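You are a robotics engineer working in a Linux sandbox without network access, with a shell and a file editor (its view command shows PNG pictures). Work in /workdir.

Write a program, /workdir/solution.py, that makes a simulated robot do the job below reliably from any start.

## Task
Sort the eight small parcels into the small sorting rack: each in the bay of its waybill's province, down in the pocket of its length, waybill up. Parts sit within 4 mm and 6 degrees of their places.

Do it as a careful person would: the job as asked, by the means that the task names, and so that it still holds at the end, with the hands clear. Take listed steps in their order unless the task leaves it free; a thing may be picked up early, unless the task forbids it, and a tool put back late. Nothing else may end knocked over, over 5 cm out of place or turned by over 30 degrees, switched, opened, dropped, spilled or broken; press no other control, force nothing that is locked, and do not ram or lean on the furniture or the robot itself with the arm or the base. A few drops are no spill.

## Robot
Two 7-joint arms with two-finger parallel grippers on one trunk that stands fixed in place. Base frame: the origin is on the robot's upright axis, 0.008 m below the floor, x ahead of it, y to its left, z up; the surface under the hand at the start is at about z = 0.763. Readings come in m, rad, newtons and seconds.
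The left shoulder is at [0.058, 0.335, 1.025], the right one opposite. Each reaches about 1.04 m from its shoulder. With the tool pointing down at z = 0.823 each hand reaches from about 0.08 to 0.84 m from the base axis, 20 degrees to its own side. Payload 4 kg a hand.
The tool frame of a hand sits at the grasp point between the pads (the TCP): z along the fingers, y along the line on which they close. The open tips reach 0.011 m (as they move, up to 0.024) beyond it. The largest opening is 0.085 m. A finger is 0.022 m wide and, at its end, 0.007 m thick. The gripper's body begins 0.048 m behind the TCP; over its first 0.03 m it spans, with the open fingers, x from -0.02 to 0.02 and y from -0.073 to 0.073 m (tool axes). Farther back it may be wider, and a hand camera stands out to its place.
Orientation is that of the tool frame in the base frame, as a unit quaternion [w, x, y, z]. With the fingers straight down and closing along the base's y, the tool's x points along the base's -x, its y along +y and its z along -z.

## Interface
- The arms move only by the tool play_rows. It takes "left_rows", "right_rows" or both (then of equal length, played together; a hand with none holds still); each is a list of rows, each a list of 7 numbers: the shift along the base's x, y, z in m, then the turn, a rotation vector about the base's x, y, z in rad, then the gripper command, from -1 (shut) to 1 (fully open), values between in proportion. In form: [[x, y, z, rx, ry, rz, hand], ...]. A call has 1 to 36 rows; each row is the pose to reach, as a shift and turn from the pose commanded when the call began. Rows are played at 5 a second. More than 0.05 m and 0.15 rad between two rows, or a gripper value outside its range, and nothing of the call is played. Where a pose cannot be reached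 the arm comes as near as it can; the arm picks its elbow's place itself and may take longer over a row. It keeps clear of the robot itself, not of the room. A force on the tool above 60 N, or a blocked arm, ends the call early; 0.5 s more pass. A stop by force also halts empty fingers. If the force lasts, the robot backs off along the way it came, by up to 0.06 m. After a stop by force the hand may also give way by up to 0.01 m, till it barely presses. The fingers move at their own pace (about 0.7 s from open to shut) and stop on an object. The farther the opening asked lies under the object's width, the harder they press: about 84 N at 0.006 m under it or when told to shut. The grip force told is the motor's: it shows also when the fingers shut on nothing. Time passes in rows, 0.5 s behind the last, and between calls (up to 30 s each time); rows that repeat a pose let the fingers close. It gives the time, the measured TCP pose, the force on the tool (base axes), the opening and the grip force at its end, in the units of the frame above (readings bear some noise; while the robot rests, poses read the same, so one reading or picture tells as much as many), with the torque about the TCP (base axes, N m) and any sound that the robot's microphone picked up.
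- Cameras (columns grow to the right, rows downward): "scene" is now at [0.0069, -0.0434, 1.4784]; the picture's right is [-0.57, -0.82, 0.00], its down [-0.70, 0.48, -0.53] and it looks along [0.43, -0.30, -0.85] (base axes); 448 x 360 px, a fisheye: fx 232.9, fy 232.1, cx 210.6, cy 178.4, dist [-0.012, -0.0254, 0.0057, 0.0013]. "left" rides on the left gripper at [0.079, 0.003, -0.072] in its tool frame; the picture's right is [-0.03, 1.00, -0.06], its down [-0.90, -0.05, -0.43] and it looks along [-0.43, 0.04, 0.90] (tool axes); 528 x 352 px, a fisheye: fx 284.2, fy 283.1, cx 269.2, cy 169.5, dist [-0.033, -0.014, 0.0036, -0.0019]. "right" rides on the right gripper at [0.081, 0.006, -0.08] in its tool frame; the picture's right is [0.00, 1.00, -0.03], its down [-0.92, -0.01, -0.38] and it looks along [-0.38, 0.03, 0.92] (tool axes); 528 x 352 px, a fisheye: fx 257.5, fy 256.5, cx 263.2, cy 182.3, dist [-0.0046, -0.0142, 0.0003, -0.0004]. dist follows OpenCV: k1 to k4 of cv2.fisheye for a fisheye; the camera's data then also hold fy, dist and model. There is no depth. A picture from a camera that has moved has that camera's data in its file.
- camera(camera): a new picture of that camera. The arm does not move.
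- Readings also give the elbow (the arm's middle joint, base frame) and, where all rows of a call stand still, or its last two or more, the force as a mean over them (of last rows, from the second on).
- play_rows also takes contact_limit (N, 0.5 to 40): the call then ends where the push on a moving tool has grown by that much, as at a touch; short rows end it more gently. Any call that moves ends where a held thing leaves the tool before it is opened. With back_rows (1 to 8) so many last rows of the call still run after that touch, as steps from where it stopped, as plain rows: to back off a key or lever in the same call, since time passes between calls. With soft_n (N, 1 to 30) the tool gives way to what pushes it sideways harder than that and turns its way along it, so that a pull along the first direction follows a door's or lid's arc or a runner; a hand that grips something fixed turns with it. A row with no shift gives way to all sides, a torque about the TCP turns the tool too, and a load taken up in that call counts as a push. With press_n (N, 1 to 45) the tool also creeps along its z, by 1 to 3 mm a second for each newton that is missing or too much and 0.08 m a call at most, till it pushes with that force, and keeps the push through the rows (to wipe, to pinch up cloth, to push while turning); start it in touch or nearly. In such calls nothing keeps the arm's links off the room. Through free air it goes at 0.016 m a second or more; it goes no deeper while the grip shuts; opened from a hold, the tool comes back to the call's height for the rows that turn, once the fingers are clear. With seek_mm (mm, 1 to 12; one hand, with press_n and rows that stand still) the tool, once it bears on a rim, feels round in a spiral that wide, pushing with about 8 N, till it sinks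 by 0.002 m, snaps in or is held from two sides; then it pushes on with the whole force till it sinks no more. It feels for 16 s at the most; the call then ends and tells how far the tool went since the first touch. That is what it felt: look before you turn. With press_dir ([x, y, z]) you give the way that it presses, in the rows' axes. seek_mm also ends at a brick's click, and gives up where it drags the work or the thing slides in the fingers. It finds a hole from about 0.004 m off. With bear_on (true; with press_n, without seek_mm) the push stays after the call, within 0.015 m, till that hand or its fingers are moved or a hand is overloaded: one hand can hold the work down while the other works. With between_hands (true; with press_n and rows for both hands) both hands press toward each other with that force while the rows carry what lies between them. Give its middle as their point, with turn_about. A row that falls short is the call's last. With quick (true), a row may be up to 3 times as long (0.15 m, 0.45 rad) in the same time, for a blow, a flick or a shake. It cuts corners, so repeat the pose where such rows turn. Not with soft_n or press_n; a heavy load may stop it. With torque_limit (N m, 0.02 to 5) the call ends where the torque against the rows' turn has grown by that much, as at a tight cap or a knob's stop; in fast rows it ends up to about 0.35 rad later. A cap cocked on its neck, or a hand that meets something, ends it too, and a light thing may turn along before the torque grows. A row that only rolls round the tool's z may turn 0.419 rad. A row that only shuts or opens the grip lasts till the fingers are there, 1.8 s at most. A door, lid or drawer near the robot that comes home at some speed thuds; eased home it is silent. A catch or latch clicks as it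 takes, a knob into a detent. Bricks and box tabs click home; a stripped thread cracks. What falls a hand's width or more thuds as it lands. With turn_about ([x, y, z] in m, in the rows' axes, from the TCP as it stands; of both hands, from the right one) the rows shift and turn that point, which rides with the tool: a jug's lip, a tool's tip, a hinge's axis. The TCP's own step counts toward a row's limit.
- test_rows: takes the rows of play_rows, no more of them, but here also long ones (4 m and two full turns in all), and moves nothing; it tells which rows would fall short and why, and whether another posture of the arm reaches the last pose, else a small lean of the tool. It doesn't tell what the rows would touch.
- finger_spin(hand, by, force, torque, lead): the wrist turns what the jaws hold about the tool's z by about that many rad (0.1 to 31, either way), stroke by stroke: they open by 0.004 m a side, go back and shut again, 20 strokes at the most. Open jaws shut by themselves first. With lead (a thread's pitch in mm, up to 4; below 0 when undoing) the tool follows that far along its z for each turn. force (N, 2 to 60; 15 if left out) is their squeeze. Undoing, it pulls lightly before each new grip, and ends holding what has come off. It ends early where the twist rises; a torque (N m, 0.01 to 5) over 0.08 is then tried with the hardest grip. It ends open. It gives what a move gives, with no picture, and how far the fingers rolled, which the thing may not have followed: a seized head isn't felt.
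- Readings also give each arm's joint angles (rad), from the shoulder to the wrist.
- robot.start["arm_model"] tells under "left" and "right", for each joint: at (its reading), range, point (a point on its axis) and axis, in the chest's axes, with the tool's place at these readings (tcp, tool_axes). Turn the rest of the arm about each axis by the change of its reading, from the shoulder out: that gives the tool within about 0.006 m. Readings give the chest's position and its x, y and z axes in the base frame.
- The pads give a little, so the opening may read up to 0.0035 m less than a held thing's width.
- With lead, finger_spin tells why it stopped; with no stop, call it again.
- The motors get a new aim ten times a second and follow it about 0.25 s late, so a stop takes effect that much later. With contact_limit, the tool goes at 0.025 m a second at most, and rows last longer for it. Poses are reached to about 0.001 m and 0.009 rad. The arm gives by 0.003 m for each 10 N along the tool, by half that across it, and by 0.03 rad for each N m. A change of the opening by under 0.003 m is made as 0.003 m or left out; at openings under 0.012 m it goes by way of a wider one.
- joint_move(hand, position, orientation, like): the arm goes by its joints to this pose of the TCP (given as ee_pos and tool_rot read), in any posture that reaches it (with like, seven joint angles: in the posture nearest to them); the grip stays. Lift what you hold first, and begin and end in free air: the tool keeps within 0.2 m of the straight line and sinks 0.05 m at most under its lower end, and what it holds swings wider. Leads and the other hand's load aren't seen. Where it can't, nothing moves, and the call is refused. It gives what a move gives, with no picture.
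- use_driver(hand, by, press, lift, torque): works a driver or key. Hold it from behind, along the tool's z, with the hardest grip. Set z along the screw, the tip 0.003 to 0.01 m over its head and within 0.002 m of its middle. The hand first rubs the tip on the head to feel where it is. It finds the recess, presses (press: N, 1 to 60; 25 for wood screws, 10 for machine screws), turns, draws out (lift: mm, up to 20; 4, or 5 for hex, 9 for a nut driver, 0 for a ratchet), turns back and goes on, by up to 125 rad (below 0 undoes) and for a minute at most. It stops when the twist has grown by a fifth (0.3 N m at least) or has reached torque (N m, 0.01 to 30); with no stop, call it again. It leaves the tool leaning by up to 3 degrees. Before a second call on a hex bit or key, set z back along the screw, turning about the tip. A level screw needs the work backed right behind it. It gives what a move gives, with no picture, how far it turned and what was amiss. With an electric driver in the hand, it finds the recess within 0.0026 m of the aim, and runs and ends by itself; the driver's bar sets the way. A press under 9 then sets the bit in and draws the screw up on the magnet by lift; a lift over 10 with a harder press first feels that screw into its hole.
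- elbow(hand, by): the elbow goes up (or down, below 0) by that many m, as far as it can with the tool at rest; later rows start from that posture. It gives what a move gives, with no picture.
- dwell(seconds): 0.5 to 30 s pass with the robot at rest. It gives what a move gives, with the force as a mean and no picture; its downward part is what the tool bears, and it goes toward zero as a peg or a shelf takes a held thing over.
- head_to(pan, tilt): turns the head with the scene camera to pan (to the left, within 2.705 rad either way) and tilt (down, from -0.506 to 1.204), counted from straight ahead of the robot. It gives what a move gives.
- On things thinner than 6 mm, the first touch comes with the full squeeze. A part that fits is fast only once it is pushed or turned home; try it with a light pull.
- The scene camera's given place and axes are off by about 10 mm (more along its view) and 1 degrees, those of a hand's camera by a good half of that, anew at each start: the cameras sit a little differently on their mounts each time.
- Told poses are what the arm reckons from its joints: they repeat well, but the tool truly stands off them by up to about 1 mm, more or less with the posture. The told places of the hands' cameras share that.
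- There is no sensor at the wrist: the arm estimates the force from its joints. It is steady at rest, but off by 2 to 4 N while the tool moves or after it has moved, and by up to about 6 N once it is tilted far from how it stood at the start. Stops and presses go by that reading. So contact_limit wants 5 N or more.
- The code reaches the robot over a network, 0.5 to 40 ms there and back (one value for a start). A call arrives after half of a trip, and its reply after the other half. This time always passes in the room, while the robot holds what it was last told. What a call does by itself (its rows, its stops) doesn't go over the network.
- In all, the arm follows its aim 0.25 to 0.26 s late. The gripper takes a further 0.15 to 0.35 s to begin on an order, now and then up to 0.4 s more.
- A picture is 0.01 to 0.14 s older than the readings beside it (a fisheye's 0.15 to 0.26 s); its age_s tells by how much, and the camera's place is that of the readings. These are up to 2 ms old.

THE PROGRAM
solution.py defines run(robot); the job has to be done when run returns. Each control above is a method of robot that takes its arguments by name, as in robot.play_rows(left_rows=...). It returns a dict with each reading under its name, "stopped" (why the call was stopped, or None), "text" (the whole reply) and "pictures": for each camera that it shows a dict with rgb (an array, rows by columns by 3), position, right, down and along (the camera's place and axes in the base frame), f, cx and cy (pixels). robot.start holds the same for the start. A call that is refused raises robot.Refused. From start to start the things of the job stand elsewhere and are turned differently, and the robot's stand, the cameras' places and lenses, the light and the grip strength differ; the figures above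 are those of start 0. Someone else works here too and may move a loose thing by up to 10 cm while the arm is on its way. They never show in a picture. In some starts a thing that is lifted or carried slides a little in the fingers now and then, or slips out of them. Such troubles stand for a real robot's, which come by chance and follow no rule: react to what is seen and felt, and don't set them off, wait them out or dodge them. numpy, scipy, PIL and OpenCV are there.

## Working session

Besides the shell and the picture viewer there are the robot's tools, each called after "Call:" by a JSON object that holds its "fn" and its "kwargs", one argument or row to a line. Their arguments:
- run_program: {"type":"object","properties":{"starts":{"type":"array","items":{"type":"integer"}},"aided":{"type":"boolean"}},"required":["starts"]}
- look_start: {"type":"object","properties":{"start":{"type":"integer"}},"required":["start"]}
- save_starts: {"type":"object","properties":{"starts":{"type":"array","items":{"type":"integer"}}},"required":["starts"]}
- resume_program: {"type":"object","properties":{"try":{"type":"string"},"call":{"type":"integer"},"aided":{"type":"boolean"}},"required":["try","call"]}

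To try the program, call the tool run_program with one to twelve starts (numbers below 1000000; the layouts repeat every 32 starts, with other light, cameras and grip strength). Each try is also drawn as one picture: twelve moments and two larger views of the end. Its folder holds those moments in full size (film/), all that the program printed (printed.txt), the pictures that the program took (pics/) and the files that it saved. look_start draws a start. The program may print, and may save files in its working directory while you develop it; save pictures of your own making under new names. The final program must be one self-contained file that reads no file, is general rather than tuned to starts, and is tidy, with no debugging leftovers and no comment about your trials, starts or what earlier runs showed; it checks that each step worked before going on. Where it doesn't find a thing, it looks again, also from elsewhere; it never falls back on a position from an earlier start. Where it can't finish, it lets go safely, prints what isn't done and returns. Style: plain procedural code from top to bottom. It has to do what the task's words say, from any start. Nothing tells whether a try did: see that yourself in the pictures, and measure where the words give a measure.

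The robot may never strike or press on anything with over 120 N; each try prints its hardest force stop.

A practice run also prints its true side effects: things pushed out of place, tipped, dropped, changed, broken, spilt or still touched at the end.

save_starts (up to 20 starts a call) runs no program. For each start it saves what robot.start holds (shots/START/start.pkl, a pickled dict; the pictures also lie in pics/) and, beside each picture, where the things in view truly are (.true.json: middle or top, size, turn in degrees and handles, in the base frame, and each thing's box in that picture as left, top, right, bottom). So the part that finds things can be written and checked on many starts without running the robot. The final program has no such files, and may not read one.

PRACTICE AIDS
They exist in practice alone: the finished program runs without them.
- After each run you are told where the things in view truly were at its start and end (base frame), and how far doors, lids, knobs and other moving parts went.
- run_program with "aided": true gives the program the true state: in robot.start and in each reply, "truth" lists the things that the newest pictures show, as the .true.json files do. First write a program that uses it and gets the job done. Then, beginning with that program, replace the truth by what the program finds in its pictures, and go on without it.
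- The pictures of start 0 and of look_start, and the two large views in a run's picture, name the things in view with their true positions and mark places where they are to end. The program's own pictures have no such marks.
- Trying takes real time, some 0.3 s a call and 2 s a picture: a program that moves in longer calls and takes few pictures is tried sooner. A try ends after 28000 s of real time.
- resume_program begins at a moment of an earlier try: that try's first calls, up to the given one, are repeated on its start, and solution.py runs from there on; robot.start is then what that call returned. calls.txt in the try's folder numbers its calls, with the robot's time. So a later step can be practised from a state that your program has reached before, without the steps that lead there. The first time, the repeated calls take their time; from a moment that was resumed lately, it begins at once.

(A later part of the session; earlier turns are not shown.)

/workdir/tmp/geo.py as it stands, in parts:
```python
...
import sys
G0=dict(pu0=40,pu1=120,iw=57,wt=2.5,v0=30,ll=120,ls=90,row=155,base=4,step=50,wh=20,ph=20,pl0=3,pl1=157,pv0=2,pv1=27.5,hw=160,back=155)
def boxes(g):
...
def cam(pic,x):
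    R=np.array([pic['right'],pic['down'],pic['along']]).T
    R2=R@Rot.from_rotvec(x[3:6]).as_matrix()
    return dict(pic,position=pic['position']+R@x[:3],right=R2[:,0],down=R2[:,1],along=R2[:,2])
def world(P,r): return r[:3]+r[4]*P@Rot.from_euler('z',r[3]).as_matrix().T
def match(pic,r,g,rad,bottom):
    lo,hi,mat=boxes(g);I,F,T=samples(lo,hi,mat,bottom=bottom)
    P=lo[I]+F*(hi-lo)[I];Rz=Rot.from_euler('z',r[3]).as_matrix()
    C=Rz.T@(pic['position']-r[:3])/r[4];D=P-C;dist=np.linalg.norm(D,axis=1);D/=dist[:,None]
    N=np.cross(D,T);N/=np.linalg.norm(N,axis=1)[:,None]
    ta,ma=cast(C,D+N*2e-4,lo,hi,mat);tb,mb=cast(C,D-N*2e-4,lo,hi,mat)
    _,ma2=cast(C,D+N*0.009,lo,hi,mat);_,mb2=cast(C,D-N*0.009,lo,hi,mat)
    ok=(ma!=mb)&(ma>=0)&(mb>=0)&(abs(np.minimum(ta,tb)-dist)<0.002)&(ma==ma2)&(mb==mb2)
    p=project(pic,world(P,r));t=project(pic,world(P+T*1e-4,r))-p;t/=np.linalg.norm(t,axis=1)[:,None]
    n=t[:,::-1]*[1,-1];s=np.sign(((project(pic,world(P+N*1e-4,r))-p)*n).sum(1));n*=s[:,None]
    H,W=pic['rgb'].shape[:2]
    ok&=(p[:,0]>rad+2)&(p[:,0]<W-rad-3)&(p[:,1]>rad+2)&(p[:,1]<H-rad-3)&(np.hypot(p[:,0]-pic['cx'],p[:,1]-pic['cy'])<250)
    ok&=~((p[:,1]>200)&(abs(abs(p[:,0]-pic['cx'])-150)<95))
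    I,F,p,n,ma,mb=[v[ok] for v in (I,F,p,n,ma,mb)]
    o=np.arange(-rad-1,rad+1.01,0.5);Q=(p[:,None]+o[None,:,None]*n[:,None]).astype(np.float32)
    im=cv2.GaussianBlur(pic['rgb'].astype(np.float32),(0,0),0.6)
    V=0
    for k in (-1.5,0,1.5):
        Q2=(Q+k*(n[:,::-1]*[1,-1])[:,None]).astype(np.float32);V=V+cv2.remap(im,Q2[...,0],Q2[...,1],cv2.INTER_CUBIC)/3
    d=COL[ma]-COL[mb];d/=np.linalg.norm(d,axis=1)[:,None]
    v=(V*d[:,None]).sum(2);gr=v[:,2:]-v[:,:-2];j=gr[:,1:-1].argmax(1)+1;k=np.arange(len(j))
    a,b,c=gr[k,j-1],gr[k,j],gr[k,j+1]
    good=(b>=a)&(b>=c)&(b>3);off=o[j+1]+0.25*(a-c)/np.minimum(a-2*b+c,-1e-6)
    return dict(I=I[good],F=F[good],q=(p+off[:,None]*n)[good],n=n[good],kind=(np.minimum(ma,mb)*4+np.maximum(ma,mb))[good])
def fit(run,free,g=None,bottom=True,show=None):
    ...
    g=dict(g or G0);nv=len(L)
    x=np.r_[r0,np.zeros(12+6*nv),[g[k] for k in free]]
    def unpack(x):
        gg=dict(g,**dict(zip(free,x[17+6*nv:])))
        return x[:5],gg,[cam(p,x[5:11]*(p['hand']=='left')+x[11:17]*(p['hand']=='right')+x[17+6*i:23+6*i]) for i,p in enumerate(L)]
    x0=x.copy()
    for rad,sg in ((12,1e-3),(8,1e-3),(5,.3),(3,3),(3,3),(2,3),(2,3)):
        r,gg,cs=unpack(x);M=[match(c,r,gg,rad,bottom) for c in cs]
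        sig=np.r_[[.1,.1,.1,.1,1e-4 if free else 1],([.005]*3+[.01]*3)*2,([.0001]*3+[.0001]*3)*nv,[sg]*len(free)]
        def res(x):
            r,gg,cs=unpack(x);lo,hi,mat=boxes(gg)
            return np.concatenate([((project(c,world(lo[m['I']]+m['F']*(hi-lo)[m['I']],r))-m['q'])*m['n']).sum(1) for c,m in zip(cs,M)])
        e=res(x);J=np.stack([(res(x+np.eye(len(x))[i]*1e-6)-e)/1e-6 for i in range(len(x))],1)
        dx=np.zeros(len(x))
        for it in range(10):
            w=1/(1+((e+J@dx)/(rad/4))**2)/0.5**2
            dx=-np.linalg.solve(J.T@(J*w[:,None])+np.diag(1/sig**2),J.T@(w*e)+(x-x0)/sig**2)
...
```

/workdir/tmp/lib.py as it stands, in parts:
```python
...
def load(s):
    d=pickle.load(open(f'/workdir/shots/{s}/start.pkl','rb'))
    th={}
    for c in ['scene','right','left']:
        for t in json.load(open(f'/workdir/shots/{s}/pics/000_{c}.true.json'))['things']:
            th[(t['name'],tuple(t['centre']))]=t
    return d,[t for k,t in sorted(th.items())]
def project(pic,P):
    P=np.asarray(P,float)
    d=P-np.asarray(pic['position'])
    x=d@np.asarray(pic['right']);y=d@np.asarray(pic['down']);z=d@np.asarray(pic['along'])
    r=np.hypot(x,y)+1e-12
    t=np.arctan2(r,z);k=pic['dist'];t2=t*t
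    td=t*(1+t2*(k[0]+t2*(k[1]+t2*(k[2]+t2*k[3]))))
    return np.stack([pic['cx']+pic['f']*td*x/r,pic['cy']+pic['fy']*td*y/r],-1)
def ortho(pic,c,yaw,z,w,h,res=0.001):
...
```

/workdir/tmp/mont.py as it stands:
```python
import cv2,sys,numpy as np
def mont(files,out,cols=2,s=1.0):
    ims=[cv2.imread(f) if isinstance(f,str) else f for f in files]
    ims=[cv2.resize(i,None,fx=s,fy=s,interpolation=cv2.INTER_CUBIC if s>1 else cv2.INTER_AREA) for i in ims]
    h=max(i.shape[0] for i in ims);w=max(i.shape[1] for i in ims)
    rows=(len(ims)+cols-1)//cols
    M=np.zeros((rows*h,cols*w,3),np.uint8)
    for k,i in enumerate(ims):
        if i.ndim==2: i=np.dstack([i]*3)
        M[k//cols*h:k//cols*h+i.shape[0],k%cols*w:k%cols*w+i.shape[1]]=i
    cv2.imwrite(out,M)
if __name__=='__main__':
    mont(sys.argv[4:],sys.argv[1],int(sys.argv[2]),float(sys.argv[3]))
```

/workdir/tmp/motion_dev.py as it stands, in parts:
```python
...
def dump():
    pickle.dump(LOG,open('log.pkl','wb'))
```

View /workdir/tmp/a.png

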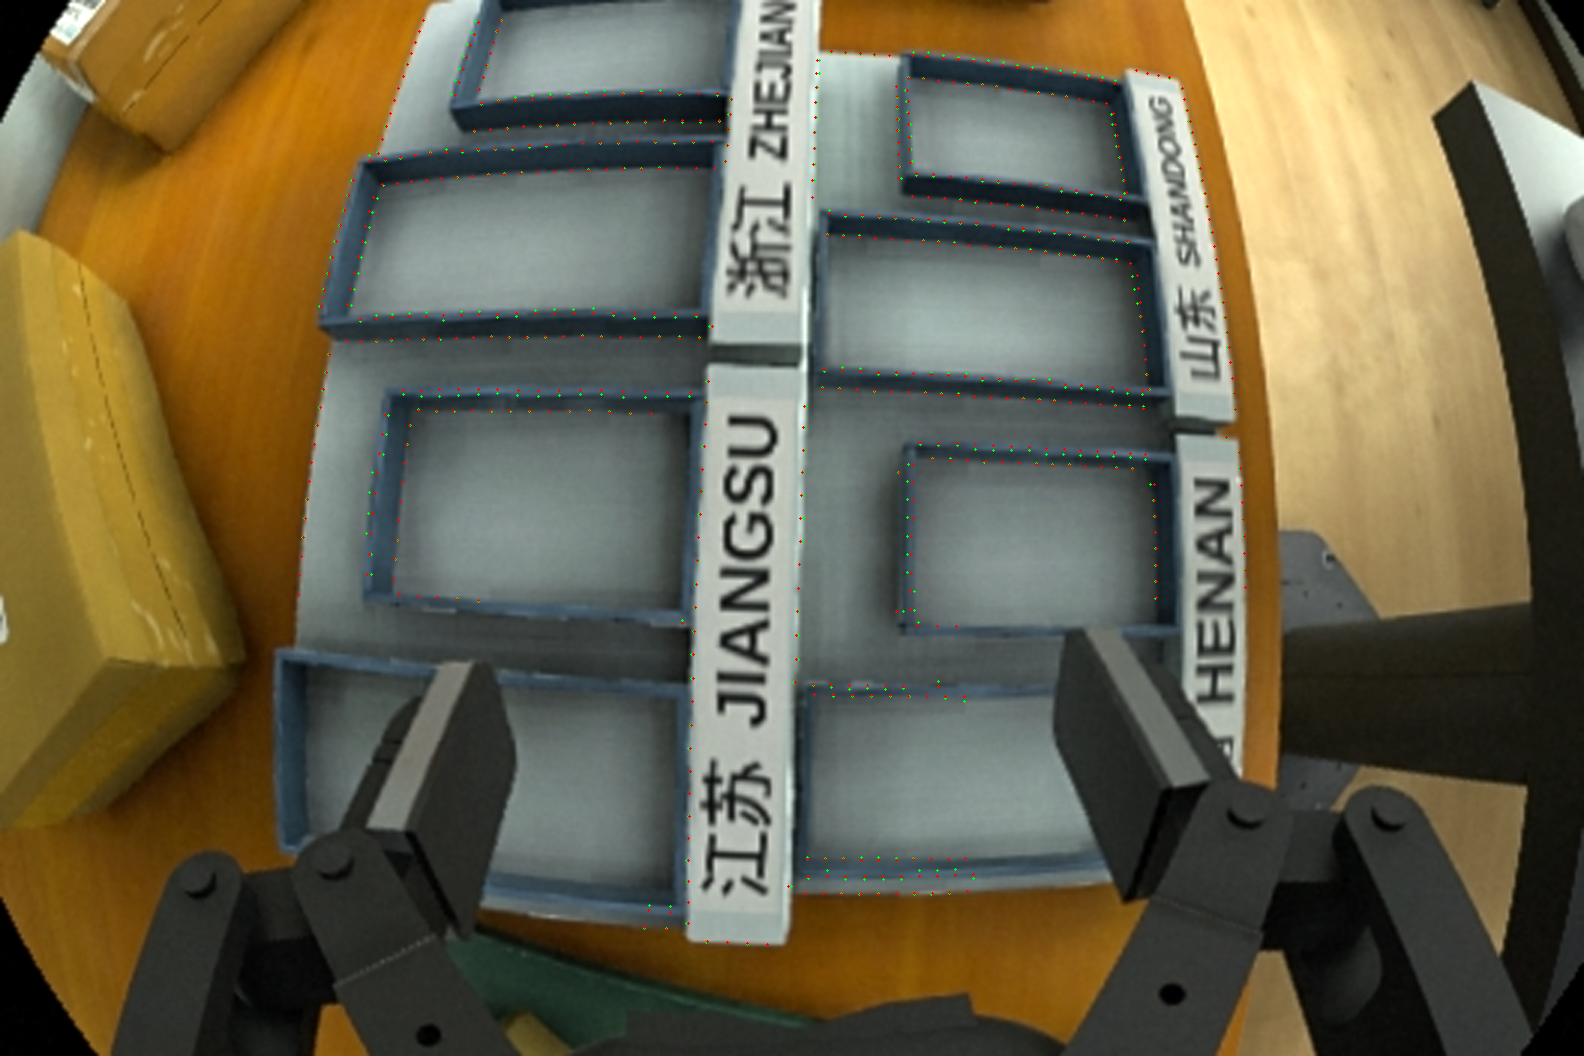

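```bash
cd /workdir/tmp; sed -i 's/\[.0001\]\*3+\[.0001\]\*3/[.0004]*3+[.0007]*3/' geo.py; cat > g2.py <<'E'
from geo import *
g=dict(G0,base=12,step=44,wh=18,ph=18,iw=56,wt=3,v0=31,ll=119,ls=89,pv0=2,pv1=28,pu0=40.5,pu1=119)
fr=[k for k in G0 if k not in('base','back')]
for s in (0,4,7,11,20,26): fit(f'../runs/005_start{s}',fr,g,bottom=False)
fit(f'../runs/004_start0',fr,g,bottom=False,show=[15])
E
python3 g2.py | grep -v '^{(0'
```

```text
../runs/005_start0 3237 mad 0.261 rack err [-0.55  0.44 -0.55  0.4  -0.  ] he [ -0.8   8.4 -12.3   4.1   2.6   2.6  -0.5   2.1   0.9  -3.3   3.2   0.8]
{'pu0': 40.7, 'pu1': 120.1, 'iw': 58.9, 'wt': -0.3, 'v0': 26.9, 'll': 125.7, 'ls': 95.2, 'row': 154.9, 'step': 43.6, 'wh': 16.2, 'ph': 15.2, 'pl0': 2.6, 'pl1': 157.4, 'pv0': 1.1, 'pv1': 27.5, 'hw': 159.3}
../runs/005_start4 4532 mad 0.225 rack err [-0.28  0.19  0.51 -0.43  0.  ] he [ -0.6   5.3  11.5 -15.2  -1.   -0.6  -2.8  -3.4  -4.4  16.3   5.1   6.8]
{'pu0': 40.6, 'pu1': 118.6, 'iw': 55.9, 'wt': 2.9, 'v0': 27.2, 'll': 122.7, 'ls': 92.6, 'row': 154.9, 'step': 43.9, 'wh': 14.7, 'ph': 15.9, 'pl0': 3.3, 'pl1': 157.2, 'pv0': 1.0, 'pv1': 27.0, 'hw': 160.2}
../runs/005_start7 4470 mad 0.24 rack err [-0.74 -0.6  -0.09 -0.01  0.  ] he [-2.6  2.1  1.3 -2.7 -0.2 -0.6  1.4  4.9  9.6 -4.7 -5.8  3.2]
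{'pu0': 40.6, 'pu1': 118.5, 'iw': 54.8, 'wt': 3.7, 'v0': 32.4, 'll': 117.5, 'ls': 87.4, 'row': 154.8, 'step': 43.8, 'wh': 13.6, 'ph': 15.6, 'pl0': 2.9, 'pl1': 156.8, 'pv0': 1.3, 'pv1': 27.3, 'hw': 159.4}
../runs/005_start11 3296 mad 0.217 rack err [-1.11 -1.05  1.42  0.35  0.  ] he [  0.6   4.5   4.2 -10.7   3.9  -4.5  -2.4   0.   -4.1  -4.4  -2.2 -10.7]
{'pu0': 39.0, 'pu1': 117.6, 'iw': 57.2, 'wt': 2.0, 'v0': 28.7, 'll': 122.3, 'ls': 92.3, 'row': 155.1, 'step': 44.0, 'wh': 15.1, 'ph': 15.9, 'pl0': 2.8, 'pl1': 157.5, 'pv0': 0.6, 'pv1': 26.8, 'hw': 160.1}
../runs/005_start20 4452 mad 0.296 rack err [-0.72  0.28  0.44  0.04 -0.  ] he [  2.8  -4.2   6.6 -13.9   3.2   4.3   3.5  -4.6   4.9  -2.1  -0.1   4.4]
{'pu0': 40.4, 'pu1': 118.4, 'iw': 54.7, 'wt': 3.8, 'v0': 32.6, 'll': 117.5, 'ls': 87.3, 'row': 154.6, 'step': 44.3, 'wh': 13.2, 'ph': 15.6, 'pl0': 2.9, 'pl1': 156.7, 'pv0': 1.5, 'pv1': 27.3, 'hw': 159.5}
../runs/005_start26 3981 mad 0.311 rack err [-0.49  0.29  0.64 -0.34 -0.  ] he [-1.9  3.6 12.5  9.7 -1.1 -8.8  8.7 -8.2  7.7 -5.9  5.6 -1.7]
{'pu0': 40.0, 'pu1': 118.0, 'iw': 54.4, 'wt': 3.9, 'v0': 32.8, 'll': 117.0, 'ls': 87.0, 'row': 154.4, 'step': 44.4, 'wh': 13.3, 'ph': 16.3, 'pl0': 2.3, 'pl1': 156.3, 'pv0': 1.4, 'pv1': 27.1, 'hw': 159.5}
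../runs/004_start0 3073 mad 0.285 rack err [-0.86  0.61  4.68  0.31 -0.  ] he [ 0.   0.   0.   0.   0.   0.  -0.3  3.7 -3.3 -1.9  2.6  0.6]
{'pu0': 41.1, 'pu1': 119.5, 'iw': 58.9, 'wt': 0.1, 'v0': 32.4, 'll': 120.4, 'ls': 90.3, 'row': 154.5, 'step': 43.7, 'wh': 15.4, 'ph': 15.9, 'pl0': 2.2, 'pl1': 155.9, 'pv0': 1.5, 'pv1': 27.2, 'hw': 158.7}
```

```bash
cd /workdir/tmp; python3 - <<'E'
from geo import *
ims=[]
for s,i in ((0,14),(4,2),(11,2),(26,14)):
    L=pickle.load(open(f'../runs/005_start{s}/log.pkl','rb'));p=L[i]
    a=p['rgb'][20:220,130:400].astype(np.float32)
    ims.append(np.clip(a[...,::-1]*1.7,0,255).astype(np.uint8))
    l=np.log(cv2.GaussianBlur(a,(0,0),0.6)+8)
    c=l[...,2]-l[...,0];ims.append(np.clip(100+(c-np.median(c))*400,0,255).astype(np.uint8))
    c=l[...,0];ims.append(np.clip(128+(c-np.median(c))*110,0,255).astype(np.uint8))
mont(ims,'a.png',3,2)
E
```

```text
(no output)
```

View /workdir/tmp/a.png

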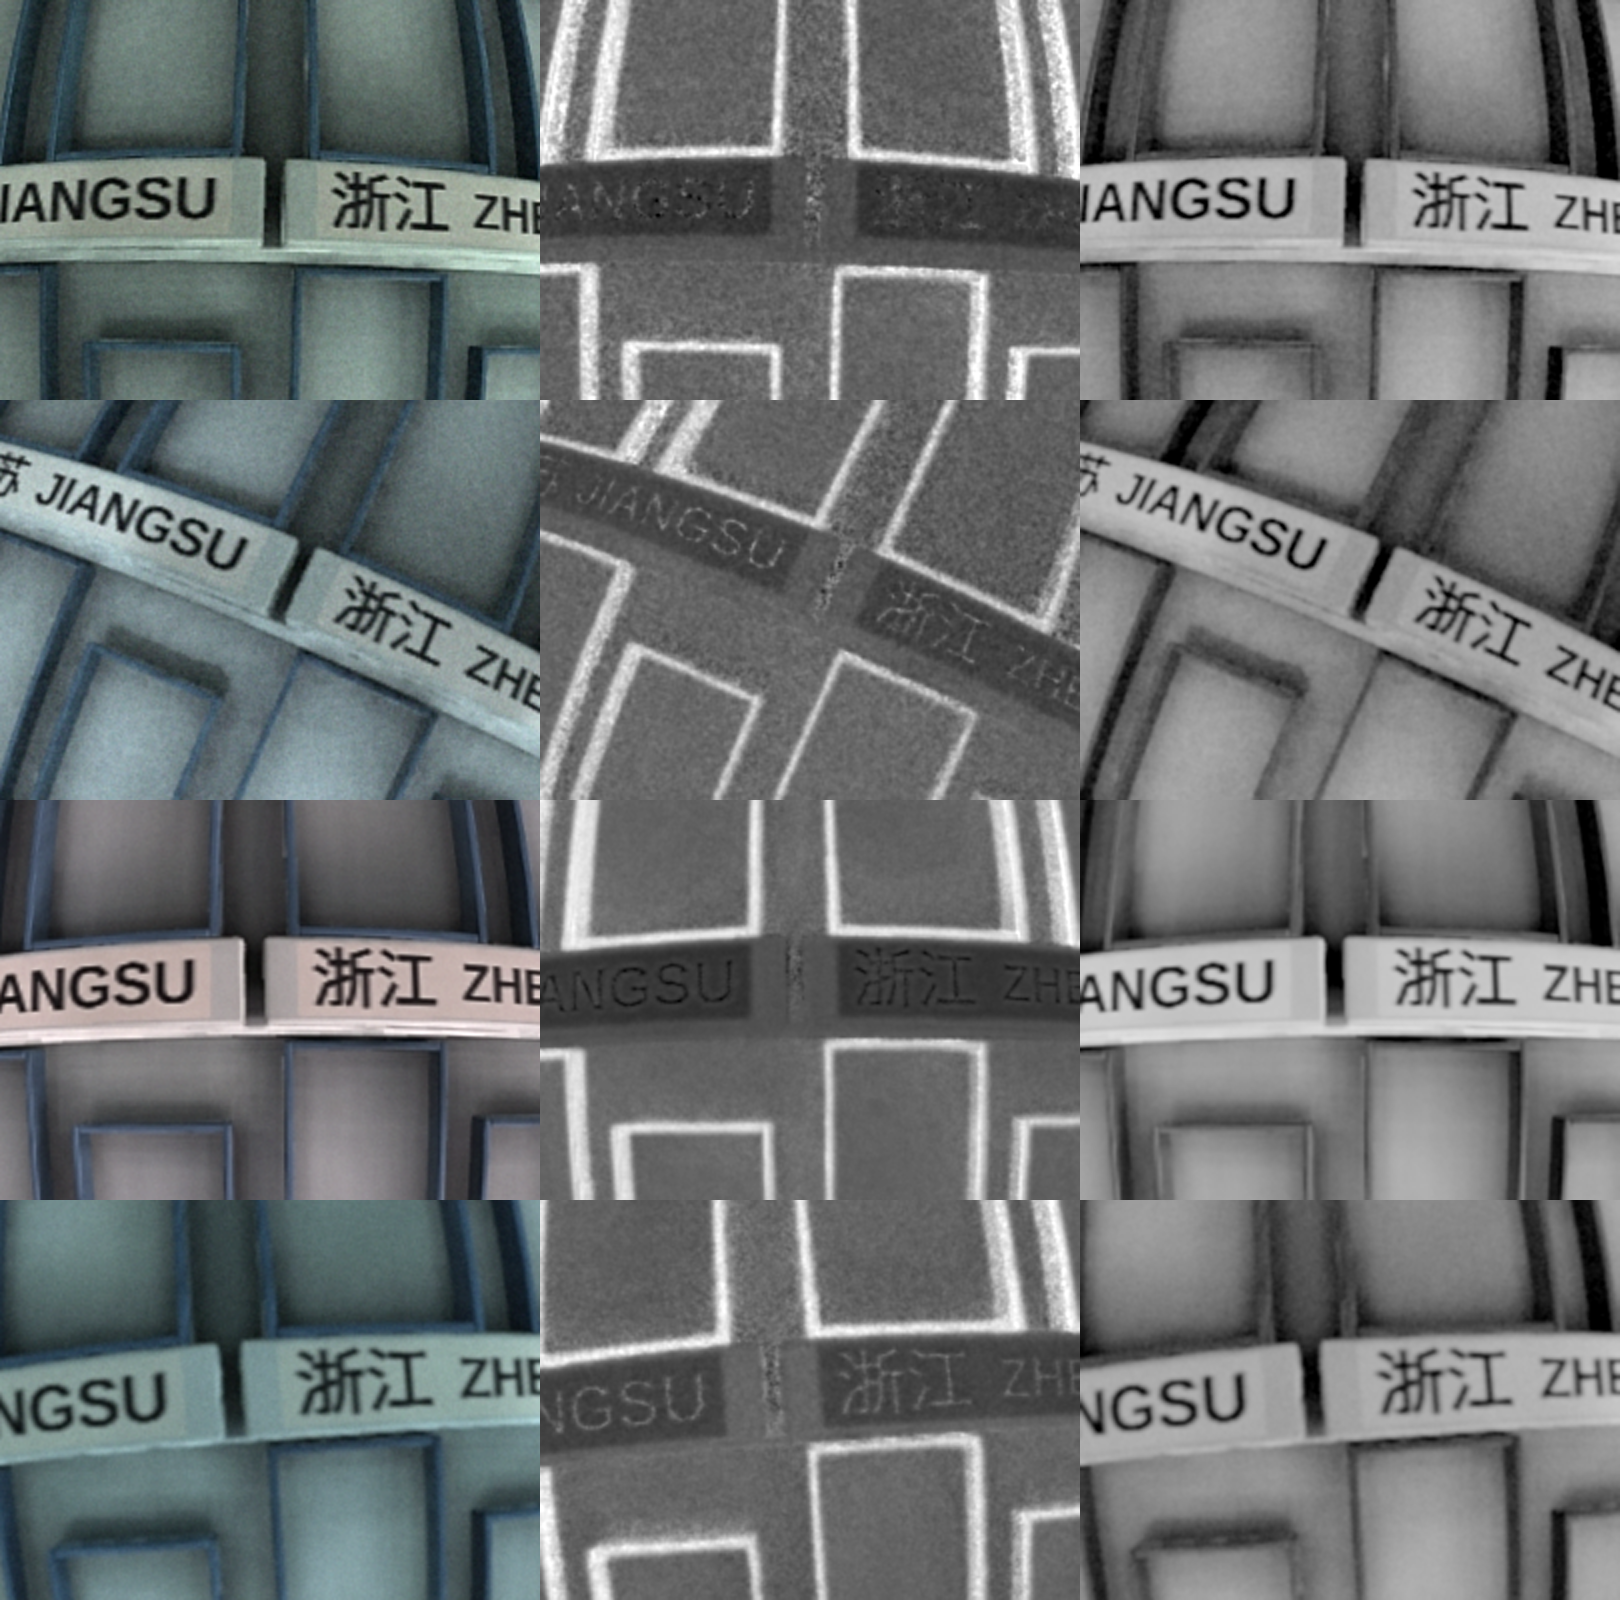

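```bash
cd /workdir/tmp; python3 - <<'E'
s=open('geo.py').read()
s=s.replace("    V=0\n","    im=np.dstack([im,60*np.log((im[...,2]+4)/(im[...,0]+4))])\n    V=0\n")
s=s.replace("    v=(V*d","    d=np.c_[d,np.zeros(len(d))];w=(ma*mb==2);d[w]=np.outer((ma-mb)[w],[0,0,0,1])\n    v=(V*d")
s=s.replace("&(ma==ma2)&(mb==mb2)","&(ma==ma2)&(mb==mb2)&(ma+mb!=2)")
open('geo.py','w').write(s)
E
cat > g2.py <<'E'
from geo import *
g=dict(G0,base=12,step=44,wh=18,ph=16,iw=56,wt=2.5,v0=31,ll=119,ls=89,pv0=1,pv1=27,pu0=40,pu1=119)
fr=[k for k in G0 if k not in('base','back')]
for b in (False,True):
  for s in (0,4,7,11,20,26): fit(f'../runs/005_start{s}',fr,g,bottom=b)
E
python3 g2.py | grep -v '^{(0' | sed "s/'//g; s/: /=/g; s/..\/runs\/005_//"
```

```text
start0 4238 mad 0.292 rack err [-1.33  0.5   0.56  0.49 -0.  ] he [ -1.2   9.2 -12.7   6.5   4.1   2.   -0.5   2.4   0.4  -2.5   4.4  -0.6]
{pu0=40.8, pu1=118.2, iw=55.4, wt=3.6, v0=31.9, ll=117.7, ls=87.6, row=154.3, step=44.3, wh=14.2, ph=15.4, pl0=2.7, pl1=156.5, pv0=1.8, pv1=27.7, hw=159.2}
start4 4254 mad 0.192 rack err [-0.13 -0.23  1.   -0.3   0.  ] he [ -0.8   5.4  10.7 -15.6  -0.8  -2.3  -3.2  -3.2  -5.1  17.    7.    4.6]
{pu0=41.1, pu1=119.0, iw=56.0, wt=3.3, v0=31.2, ll=118.0, ls=88.0, row=155.0, step=44.2, wh=14.2, ph=15.9, pl0=3.1, pl1=157.3, pv0=0.9, pv1=26.9, hw=160.2}
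start7 4275 mad 0.204 rack err [-0.76 -0.67  0.48  0.03  0.  ] he [-2.7  2.4  0.5 -2.2 -0.2 -0.4  1.5  5.2  8.8 -4.5 -5.9  2.3]
{pu0=41.1, pu1=118.9, iw=55.9, wt=3.3, v0=31.9, ll=117.8, ls=87.8, row=154.8, step=44.0, wh=13.8, ph=15.5, pl0=3.0, pl1=157.0, pv0=1.3, pv1=27.3, hw=159.7}
start11 3988 mad 0.247 rack err [-1.07 -0.28  1.41  0.31  0.  ] he [  0.3   4.4   3.8 -10.8   4.6  -3.8  -2.4  -0.1  -4.3  -4.5  -1.8 -10.1]
{pu0=41.3, pu1=119.6, iw=56.1, wt=3.8, v0=31.4, ll=117.8, ls=87.8, row=155.2, step=44.5, wh=14.2, ph=16.0, pl0=3.4, pl1=157.4, pv0=0.7, pv1=26.7, hw=160.7}
start20 4254 mad 0.215 rack err [-0.87  0.09  1.48  0.11 -0.  ] he [  2.3  -3.9   5.6 -13.3   4.6   4.    3.6  -4.6   3.9  -3.1   0.5   3.1]
{pu0=41.0, pu1=118.9, iw=55.9, wt=3.3, v0=32.0, ll=118.0, ls=87.7, row=154.6, step=44.5, wh=13.4, ph=15.3, pl0=3.1, pl1=156.8, pv0=1.6, pv1=27.5, hw=159.6}
start26 4161 mad 0.254 rack err [-0.59  0.08  2.48 -0.16 -0.  ] he [ -2.3   4.3  11.2  11.8  -0.1 -10.6   8.7  -8.    6.1  -5.6   6.7  -4.4]
{pu0=40.9, pu1=118.5, iw=55.8, wt=3.4, v0=31.7, ll=117.3, ls=87.5, row=154.2, step=44.2, wh=14.0, ph=15.7, pl0=2.8, pl1=156.7, pv0=1.2, pv1=27.3, hw=159.6}
start0 6987 mad 0.285 rack err [-1.97  0.4   3.56  0.52 -0.  ] he [ -0.7   9.7 -14.1   7.8   1.4   1.6  -0.3   2.9  -0.9  -1.2   3.6  -1.8]
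{pu0=41.1, pu1=118.9, iw=56.6, wt=2.4, v0=32.1, ll=118.9, ls=88.8, row=154.7, step=43.9, wh=14.0, ph=13.2, pl0=2.9, pl1=157.3, pv0=2.4, pv1=28.6, hw=158.8}
start4 6926 mad 0.247 rack err [-0.76  0.08  3.74 -0.3  -0.  ] he [ -0.2   6.    9.3 -14.4  -2.8  -2.5  -3.3  -2.7  -6.3  18.2   7.1   4.3]
{pu0=41.3, pu1=119.6, iw=57.1, wt=2.2, v0=31.5, ll=119.6, ls=89.5, row=155.6, step=43.9, wh=13.4, ph=13.4, pl0=3.1, pl1=158.0, pv0=1.8, pv1=27.9, hw=159.9}
start7 7103 mad 0.299 rack err [-0.83 -0.76  3.47  0.05 -0.  ] he [-2.7  2.8 -1.9 -1.7 -0.7 -0.8  1.6  5.7  6.4 -3.9 -6.2  1.3]
{pu0=41.5, pu1=120.0, iw=57.3, wt=2.3, v0=31.5, ll=119.7, ls=89.5, row=156.0, step=43.8, wh=12.9, ph=13.0, pl0=3.0, pl1=158.3, pv0=1.4, pv1=27.8, hw=160.0}
start11 6945 mad 0.294 rack err [-1.65 -0.35  4.64  0.29 -0.  ] he [  0.9   4.9   2.3  -9.7   2.1  -3.3  -2.3   0.3  -5.8  -3.9  -2.8 -10. ]
{pu0=41.4, pu1=119.9, iw=56.5, wt=3.1, v0=31.5, ll=119.0, ls=88.9, row=156.0, step=43.8, wh=13.7, ph=13.3, pl0=3.1, pl1=158.3, pv0=1.4, pv1=27.6, hw=160.0}
start20 6971 mad 0.273 rack err [-1.36  0.17  4.73  0.21 -0.  ] he [  2.5  -3.4   3.8 -12.3   4.1   2.2   3.5  -3.9   2.   -1.5   0.6   0.9]
{pu0=41.2, pu1=119.4, iw=56.9, wt=2.4, v0=31.8, ll=119.2, ls=89.2, row=155.3, step=43.9, wh=12.9, ph=12.9, pl0=3.1, pl1=157.8, pv0=2.1, pv1=28.2, hw=159.3}
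start26 6949 mad 0.27 rack err [-1.33  0.2   5.67 -0.32 -0.  ] he [-1.8  4.9  9.3 13.  -2.4 -7.9  8.7 -7.4  4.3 -4.1  6.4 -1.9]
{pu0=41.2, pu1=119.4, iw=56.8, wt=2.6, v0=32.0, ll=119.0, ls=88.9, row=155.2, step=44.0, wh=13.1, ph=12.9, pl0=2.7, pl1=157.9, pv0=2.0, pv1=28.4, hw=159.5}
```

```bash
cd /workdir/tmp; python3 - <<'E'
s=open('geo.py').read()
s=s.replace("world(lo[m['I']]+m['F']*(hi-lo)[m['I']],r))-m['q']","world(lo[m['I']]+m['F']*(hi-lo)[m['I']]+np.outer((mat[m['I']]==3)*(m['F'][:,1]-.5)*gg['sl']/1000,[0,0,1]),r))-m['q']+[gg['ox'],gg['oy']]")
s=s.replace("back=155)","back=155,sl=0,ox=0,oy=0)")
open('geo.py','w').write(s)
E
cat > g2.py <<'E'
from geo import *
g=dict(G0,base=12,step=44,wh=14,ph=15,iw=56,wt=3,v0=31.5,ll=119,ls=89,pv0=1,pv1=27,pu0=41,pu1=119)
fr=[k for k in G0 if k not in('base','back')]
for b in (False,True):
  for s in (0,4,7,11,20,26): fit(f'../runs/005_start{s}',fr,g,bottom=b)
L=pickle.load(open('../runs/004_start0/log.pkl','rb'))
mont([np.clip(L[i]['rgb'][y:y+130,x:x+260,::-1]*2.0,0,255).astype(np.uint8) for i,x,y in ((15,170,80),(13,30,90))],'a.png',2,3.5)
E
python3 g2.py | grep -v '^{(0' | sed "s/'//g; s/: /=/g; s/..\/runs\/005_//; s/ he .*//"
```

```text
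start0 4236 mad 0.284 rack err [-1.33  0.5   0.58  0.5  -0.  ]
{pu0=40.8, pu1=118.2, iw=55.4, wt=3.6, v0=32.0, ll=117.7, ls=87.6, row=154.2, step=44.3, wh=14.1, ph=15.4, pl0=2.7, pl1=156.5, pv0=1.8, pv1=27.7, hw=159.2, sl=-0.0, ox=-0.3, oy=-0.2}
start4 4244 mad 0.189 rack err [-0.26 -0.18  1.27 -0.29  0.  ]
{pu0=41.1, pu1=119.1, iw=56.0, wt=3.3, v0=31.4, ll=118.1, ls=88.0, row=155.0, step=44.3, wh=13.9, ph=15.6, pl0=3.0, pl1=157.3, pv0=1.0, pv1=27.1, hw=160.2, sl=0.1, ox=-0.6, oy=0.8}
start7 4205 mad 0.202 rack err [-0.76 -0.67  0.54  0.05  0.  ]
{pu0=41.1, pu1=118.9, iw=55.9, wt=3.3, v0=31.9, ll=117.8, ls=87.8, row=154.8, step=44.0, wh=13.7, ph=15.4, pl0=3.0, pl1=157.0, pv0=1.3, pv1=27.4, hw=159.7, sl=0.0, ox=0.1, oy=0.6}
start11 4002 mad 0.246 rack err [-1.14 -0.28  1.31  0.33  0.  ]
{pu0=41.2, pu1=119.4, iw=56.0, wt=3.7, v0=31.5, ll=117.7, ls=87.7, row=155.1, step=44.4, wh=14.3, ph=16.1, pl0=3.4, pl1=157.2, pv0=0.8, pv1=26.8, hw=160.6, sl=-0.2, ox=1.0, oy=0.4}
start20 4209 mad 0.209 rack err [-0.99  0.08  1.53  0.12 -0.  ]
{pu0=41.0, pu1=118.8, iw=55.8, wt=3.4, v0=32.1, ll=117.8, ls=87.6, row=154.6, step=44.5, wh=13.3, ph=15.2, pl0=3.1, pl1=156.7, pv0=1.7, pv1=27.6, hw=159.5, sl=0.2, ox=0.7, oy=1.0}
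start26 4090 mad 0.246 rack err [-0.61  0.09  2.59 -0.19 -0.  ]
{pu0=40.9, pu1=118.5, iw=55.7, wt=3.4, v0=31.7, ll=117.2, ls=87.5, row=154.2, step=44.1, wh=14.0, ph=15.6, pl0=2.7, pl1=156.7, pv0=1.2, pv1=27.3, hw=159.6, sl=0.1, ox=0.1, oy=1.1}
start0 7032 mad 0.266 rack err [-1.73  0.37  3.28  0.53 -0.  ]
{pu0=41.1, pu1=119.0, iw=56.7, wt=2.4, v0=31.9, ll=119.0, ls=88.9, row=154.9, step=43.8, wh=14.2, ph=13.4, pl0=2.9, pl1=157.4, pv0=2.1, pv1=28.2, hw=159.0, sl=1.2, ox=-0.0, oy=0.7}
start4 6903 mad 0.242 rack err [-0.82  0.1   3.72 -0.27 -0.  ]
{pu0=41.2, pu1=119.5, iw=57.1, wt=2.2, v0=31.5, ll=119.5, ls=89.4, row=155.5, step=43.8, wh=13.5, ph=13.5, pl0=3.1, pl1=157.9, pv0=1.9, pv1=27.9, hw=159.8, sl=0.4, ox=0.4, oy=0.6}
start7 7003 mad 0.289 rack err [-0.87 -0.74  3.41  0.06 -0.  ]
{pu0=41.4, pu1=119.9, iw=57.3, wt=2.3, v0=31.6, ll=119.6, ls=89.5, row=155.9, step=43.7, wh=12.9, ph=13.0, pl0=3.0, pl1=158.2, pv0=1.4, pv1=27.8, hw=159.9, sl=0.6, ox=0.2, oy=0.4}
start11 6944 mad 0.282 rack err [-1.64 -0.33  4.52  0.28 -0.  ]
{pu0=41.4, pu1=119.8, iw=56.5, wt=3.1, v0=31.5, ll=119.1, ls=89.0, row=155.9, step=43.8, wh=13.7, ph=13.3, pl0=3.1, pl1=158.2, pv0=1.2, pv1=27.4, hw=159.9, sl=1.5, ox=0.8, oy=0.5}
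start20 7067 mad 0.26 rack err [-1.16  0.15  4.69  0.2  -0.  ]
{pu0=41.3, pu1=119.6, iw=56.9, wt=2.4, v0=31.8, ll=119.3, ls=89.3, row=155.5, step=43.9, wh=12.9, ph=13.0, pl0=3.1, pl1=157.9, pv0=1.8, pv1=27.9, hw=159.5, sl=1.0, ox=-0.2, oy=0.4}
start26 6949 mad 0.263 rack err [-1.5   0.2   5.59 -0.3  -0.  ]
{pu0=41.2, pu1=119.2, iw=56.7, wt=2.5, v0=32.2, ll=118.9, ls=88.8, row=155.0, step=43.9, wh=13.1, ph=13.0, pl0=2.7, pl1=157.6, pv0=2.0, pv1=28.3, hw=159.3, sl=1.1, ox=0.2, oy=0.8}
```

View /workdir/tmp/a.png

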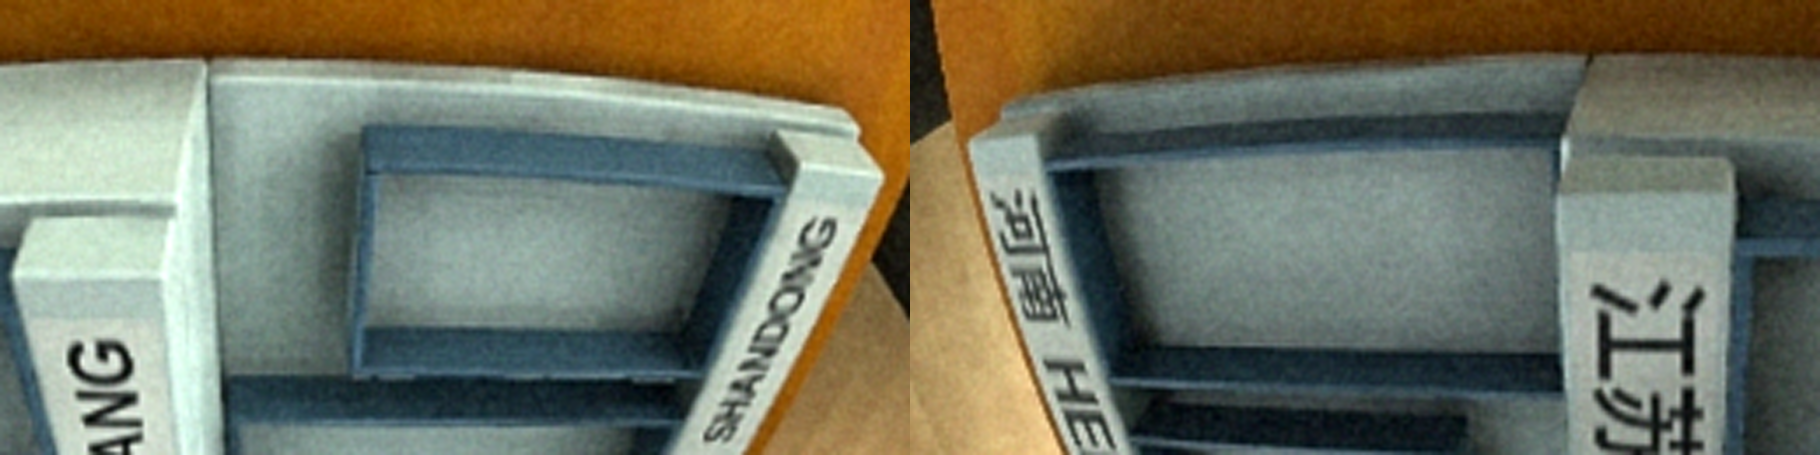

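```bash
cd /workdir/tmp; cat > g2.py <<'E'
from geo import *
ims=[]
for s in (1,2,12,13,22,27):
    d,th=load(s);p=d['pictures']['scene']
    for h in('left','right'):
        q=project(p,np.array(d[h+'_ee_pos'])+[-0.02,0,0.06]).astype(int)
        im=cv2.copyMakeBorder(p['rgb'][...,::-1],60,60,60,60,0)
        if 0<q[0]<448 and 0<q[1]<360: ims.append((255*(im[q[1]+20:q[1]+100,q[0]+20:q[0]+100]/255)**0.55).astype(np.uint8))
mont(ims[:12],'a.png',6,4)
def dist(P,t):
    a=np.radians(t['yaw']);R=np.array([[np.cos(a),-np.sin(a)],[np.sin(a),np.cos(a)]])
    q=abs((P-t['centre'][:2])@R)-np.array(t['size'][:2])/2
    return np.linalg.norm(np.maximum(q,0),axis=-1)+np.minimum(q.max(-1),0)
def gap(t,others,off):
    a=np.radians(t['yaw']);R=np.array([[np.cos(a),-np.sin(a)],[np.sin(a),np.cos(a)]])
    for g in range(0,31):
        P=np.array([[sg*(t['size'][0]/2+g/1000),off+x] for sg in(-1,1) for x in np.linspace(-.014,.014,8)])@R.T+t['centre'][:2]
        if any(dist(P,o).min()<0 for o in others): break
    return g
for s in range(32):
    d,th=load(s);out=[]
    for mx in (0,0.015,0.03):
        ps=[t for t in th if 'parcel' in t['name']];worst=99
        while ps:
            g=[max(gap(t,[o for o in ps if o is not t],off) for off in np.linspace(-mx,mx,7 if mx else 1)*(1.4 if 'long' in t['name'] else 1)) for t in ps]
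            i=int(np.argmax(g));worst=min(worst,g[i]);ps.pop(i)
        out.append(worst)
    if out[0]<30: print(s,out)
E
python3 g2.py; ls ../runs/005_start0/film
```

```text
3 [28, 30, 30]
7 [19, 30, 30]
13 [29, 30, 30]
15 [15, 15, 30]
17 [27, 30, 30]
19 [18, 28, 30]
23 [26, 30, 30]
25 [22, 25, 28]
27 [29, 30, 30]
28 [15, 16, 30]
29 [25, 30, 30]
31 [22, 28, 30]
00_0s.png
01_7s.png
02_19s.png
03_28s.png
04_33s.png
05_45s.png
06_52s.png
07_68s.png
08_75s.png
09_80s.png
10_91s.png
11_93s.png
```

View /workdir/tmp/a.png

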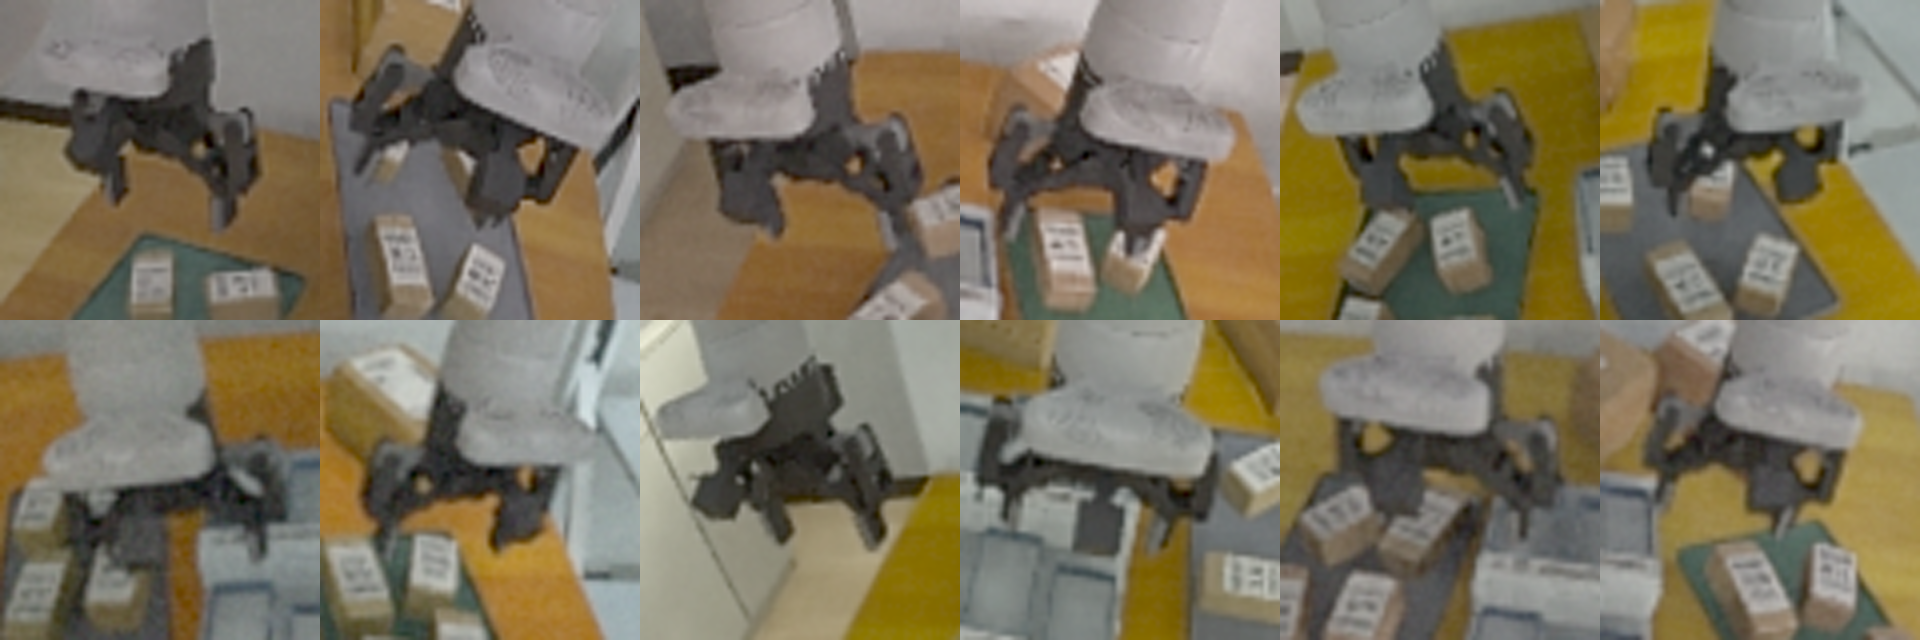

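```bash
cd /workdir/tmp; sed -i 's/&(ma+mb!=2)/\&(ma+mb>2)/' geo.py; cat > g2.py <<'E'
from geo import *
g=dict(G0,base=16,step=44,wh=14,ph=14,iw=57,wt=2.4,v0=31,ll=119.5,ls=89.5,pv0=1,pv1=27,pu0=41,pu1=119)
fr=['pu0','pu1','iw','wt','v0','ll','ls','pl0','pl1','pv1','ph','step','row']
ims=[];out=[]
for s in (0,4,7,11,20,26):
    fit(f'../runs/005_start{s}',fr,g,bottom=True)
    x,_=fit(f'../runs/005_start{s}',[],g,bottom=True)
    L=pickle.load(open(f'../runs/005_start{s}/log.pkl','rb'));th=L.pop();row=[]
    for p in L:
        if p['tag']!='parcel':continue
        t=min([t for t in p['truth'] if 'small parcel' in t['name']],key=lambda t:np.linalg.norm(p['tool'][0][:2]-t['centre'][:2]))
        c=cam(p,x[5:11] if p['hand']=='left' else x[11:17]);k=x[4]
        im=ortho(c,t['centre'],np.radians(t['yaw']+90),t['foot_top_z'][1],0.06*k,0.125*k,0.0005*k)[...,::-1].copy()
        im=np.clip(im*(220/np.percentile(im,90)),0,255).astype(np.uint8)
        l=115 if 'long' in t['name'] else 85
        for a,b in ((52,l),(46,76)):
            for i in(-1,1):
                for j in(-1,1): cv2.drawMarker(im,(60+i*a,125+j*b),(0,0,255),0,5)
        row.append((l,t['size'][2],im));out.append((s,c,k,t))
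    ims+=[r[2] for r in sorted(row,key=lambda r:r[:2])]
mont(ims,'a.png',16,1);pickle.dump(out,open('labels.pkl','wb'))
E
python3 g2.py | grep -v '^{(0' | sed "s/'//g; s/: /=/g; s/..\/runs\/005_//; s/ he .*//"
```

```text
start0 6650 mad 0.285 rack err [-0.48  0.37 -0.81  0.49 -0.  ]
{pu0=41.0, pu1=118.7, iw=56.5, wt=2.4, v0=30.6, ll=118.7, ls=88.7, pl0=2.9, pl1=157.2, pv1=27.2, ph=13.1, step=43.7, row=154.5}
{(2, 3)=(355, 0.18), (0, 3)=(413, 0.12), (1, 2)=(5648, 0.33), (1, 3)=(234, 0.19)}
start0 6578 mad 0.373 rack err [-0.61  0.35 -1.16  0.51 -0.42]
{(2, 3)=(305, 0.2), (0, 3)=(413, 0.38), (1, 2)=(5647, 0.39), (1, 3)=(213, 0.3)}
start4 6279 mad 0.252 rack err [-0.1  -0.15 -0.26 -0.37 -0.  ]
{pu0=41.2, pu1=119.4, iw=57.3, wt=2.0, v0=30.5, ll=119.6, ls=89.5, pl0=3.1, pl1=157.8, pv1=27.1, ph=13.4, step=43.8, row=155.4}
{(2, 3)=(286, 0.11), (0, 3)=(522, 0.07), (1, 2)=(5248, 0.31), (1, 3)=(223, 0.15)}
start4 6647 mad 0.328 rack err [-0.33 -0.13 -0.87 -0.18 -0.01]
{(2, 3)=(299, 0.13), (0, 3)=(522, 0.21), (1, 2)=(5614, 0.37), (1, 3)=(212, 0.23)}
start7 6363 mad 0.302 rack err [-0.57 -0.74 -0.88 -0.02 -0.  ]
{pu0=41.4, pu1=119.8, iw=57.7, wt=1.9, v0=30.8, ll=120.0, ls=89.9, pl0=3.0, pl1=158.3, pv1=27.4, ph=13.1, step=43.7, row=155.8}
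{(2, 3)=(227, 0.12), (0, 3)=(449, 0.12), (1, 2)=(5345, 0.36), (1, 3)=(342, 0.15)}
start7 6458 mad 0.378 rack err [-0.64 -0.75 -2.03 -0.08  0.35]
{(2, 3)=(230, 0.13), (0, 3)=(443, 0.32), (1, 2)=(5532, 0.41), (1, 3)=(253, 0.26)}
start11 6611 mad 0.293 rack err [-1.24 -0.35  0.61  0.18 -0.  ]
{pu0=41.3, pu1=119.6, iw=56.5, wt=3.1, v0=30.9, ll=119.0, ls=89.0, pl0=3.1, pl1=158.1, pv1=27.1, ph=13.2, step=43.7, row=155.7}
{(2, 3)=(426, 0.19), (0, 3)=(434, 0.16), (1, 2)=(5512, 0.33), (1, 3)=(239, 0.19)}
start11 6401 mad 0.394 rack err [-1.45 -0.3   0.02  0.21  0.02]
{(2, 3)=(316, 0.16), (0, 3)=(437, 0.27), (1, 2)=(5398, 0.44), (1, 3)=(250, 0.31)}
start20 6288 mad 0.276 rack err [-0.4   0.13  0.16  0.18 -0.  ]
{pu0=41.2, pu1=119.5, iw=57.3, wt=2.0, v0=30.5, ll=119.7, ls=89.7, pl0=3.1, pl1=158.0, pv1=27.2, ph=13.1, step=43.9, row=155.3}
{(2, 3)=(294, 0.15), (0, 3)=(440, 0.11), (1, 2)=(5297, 0.32), (1, 3)=(257, 0.17)}
start20 6593 mad 0.354 rack err [-0.55  0.07 -0.68  0.24  0.09]
{(2, 3)=(363, 0.16), (0, 3)=(441, 0.49), (1, 2)=(5559, 0.37), (1, 3)=(230, 0.28)}
start26 6356 mad 0.273 rack err [-0.38  0.25  0.99 -0.33 -0.  ]
{pu0=41.1, pu1=119.1, iw=56.9, wt=2.3, v0=30.7, ll=119.1, ls=89.1, pl0=2.8, pl1=157.7, pv1=27.3, ph=13.0, step=43.9, row=154.9}
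{(2, 3)=(349, 0.15), (0, 3)=(412, 0.1), (1, 2)=(5417, 0.31), (1, 3)=(178, 0.24)}
start26 6485 mad 0.347 rack err [-0.42  0.22  0.73 -0.28 -0.4 ]
{(2, 3)=(389, 0.17), (0, 3)=(411, 0.4), (1, 2)=(5509, 0.36), (1, 3)=(176, 0.33)}
```

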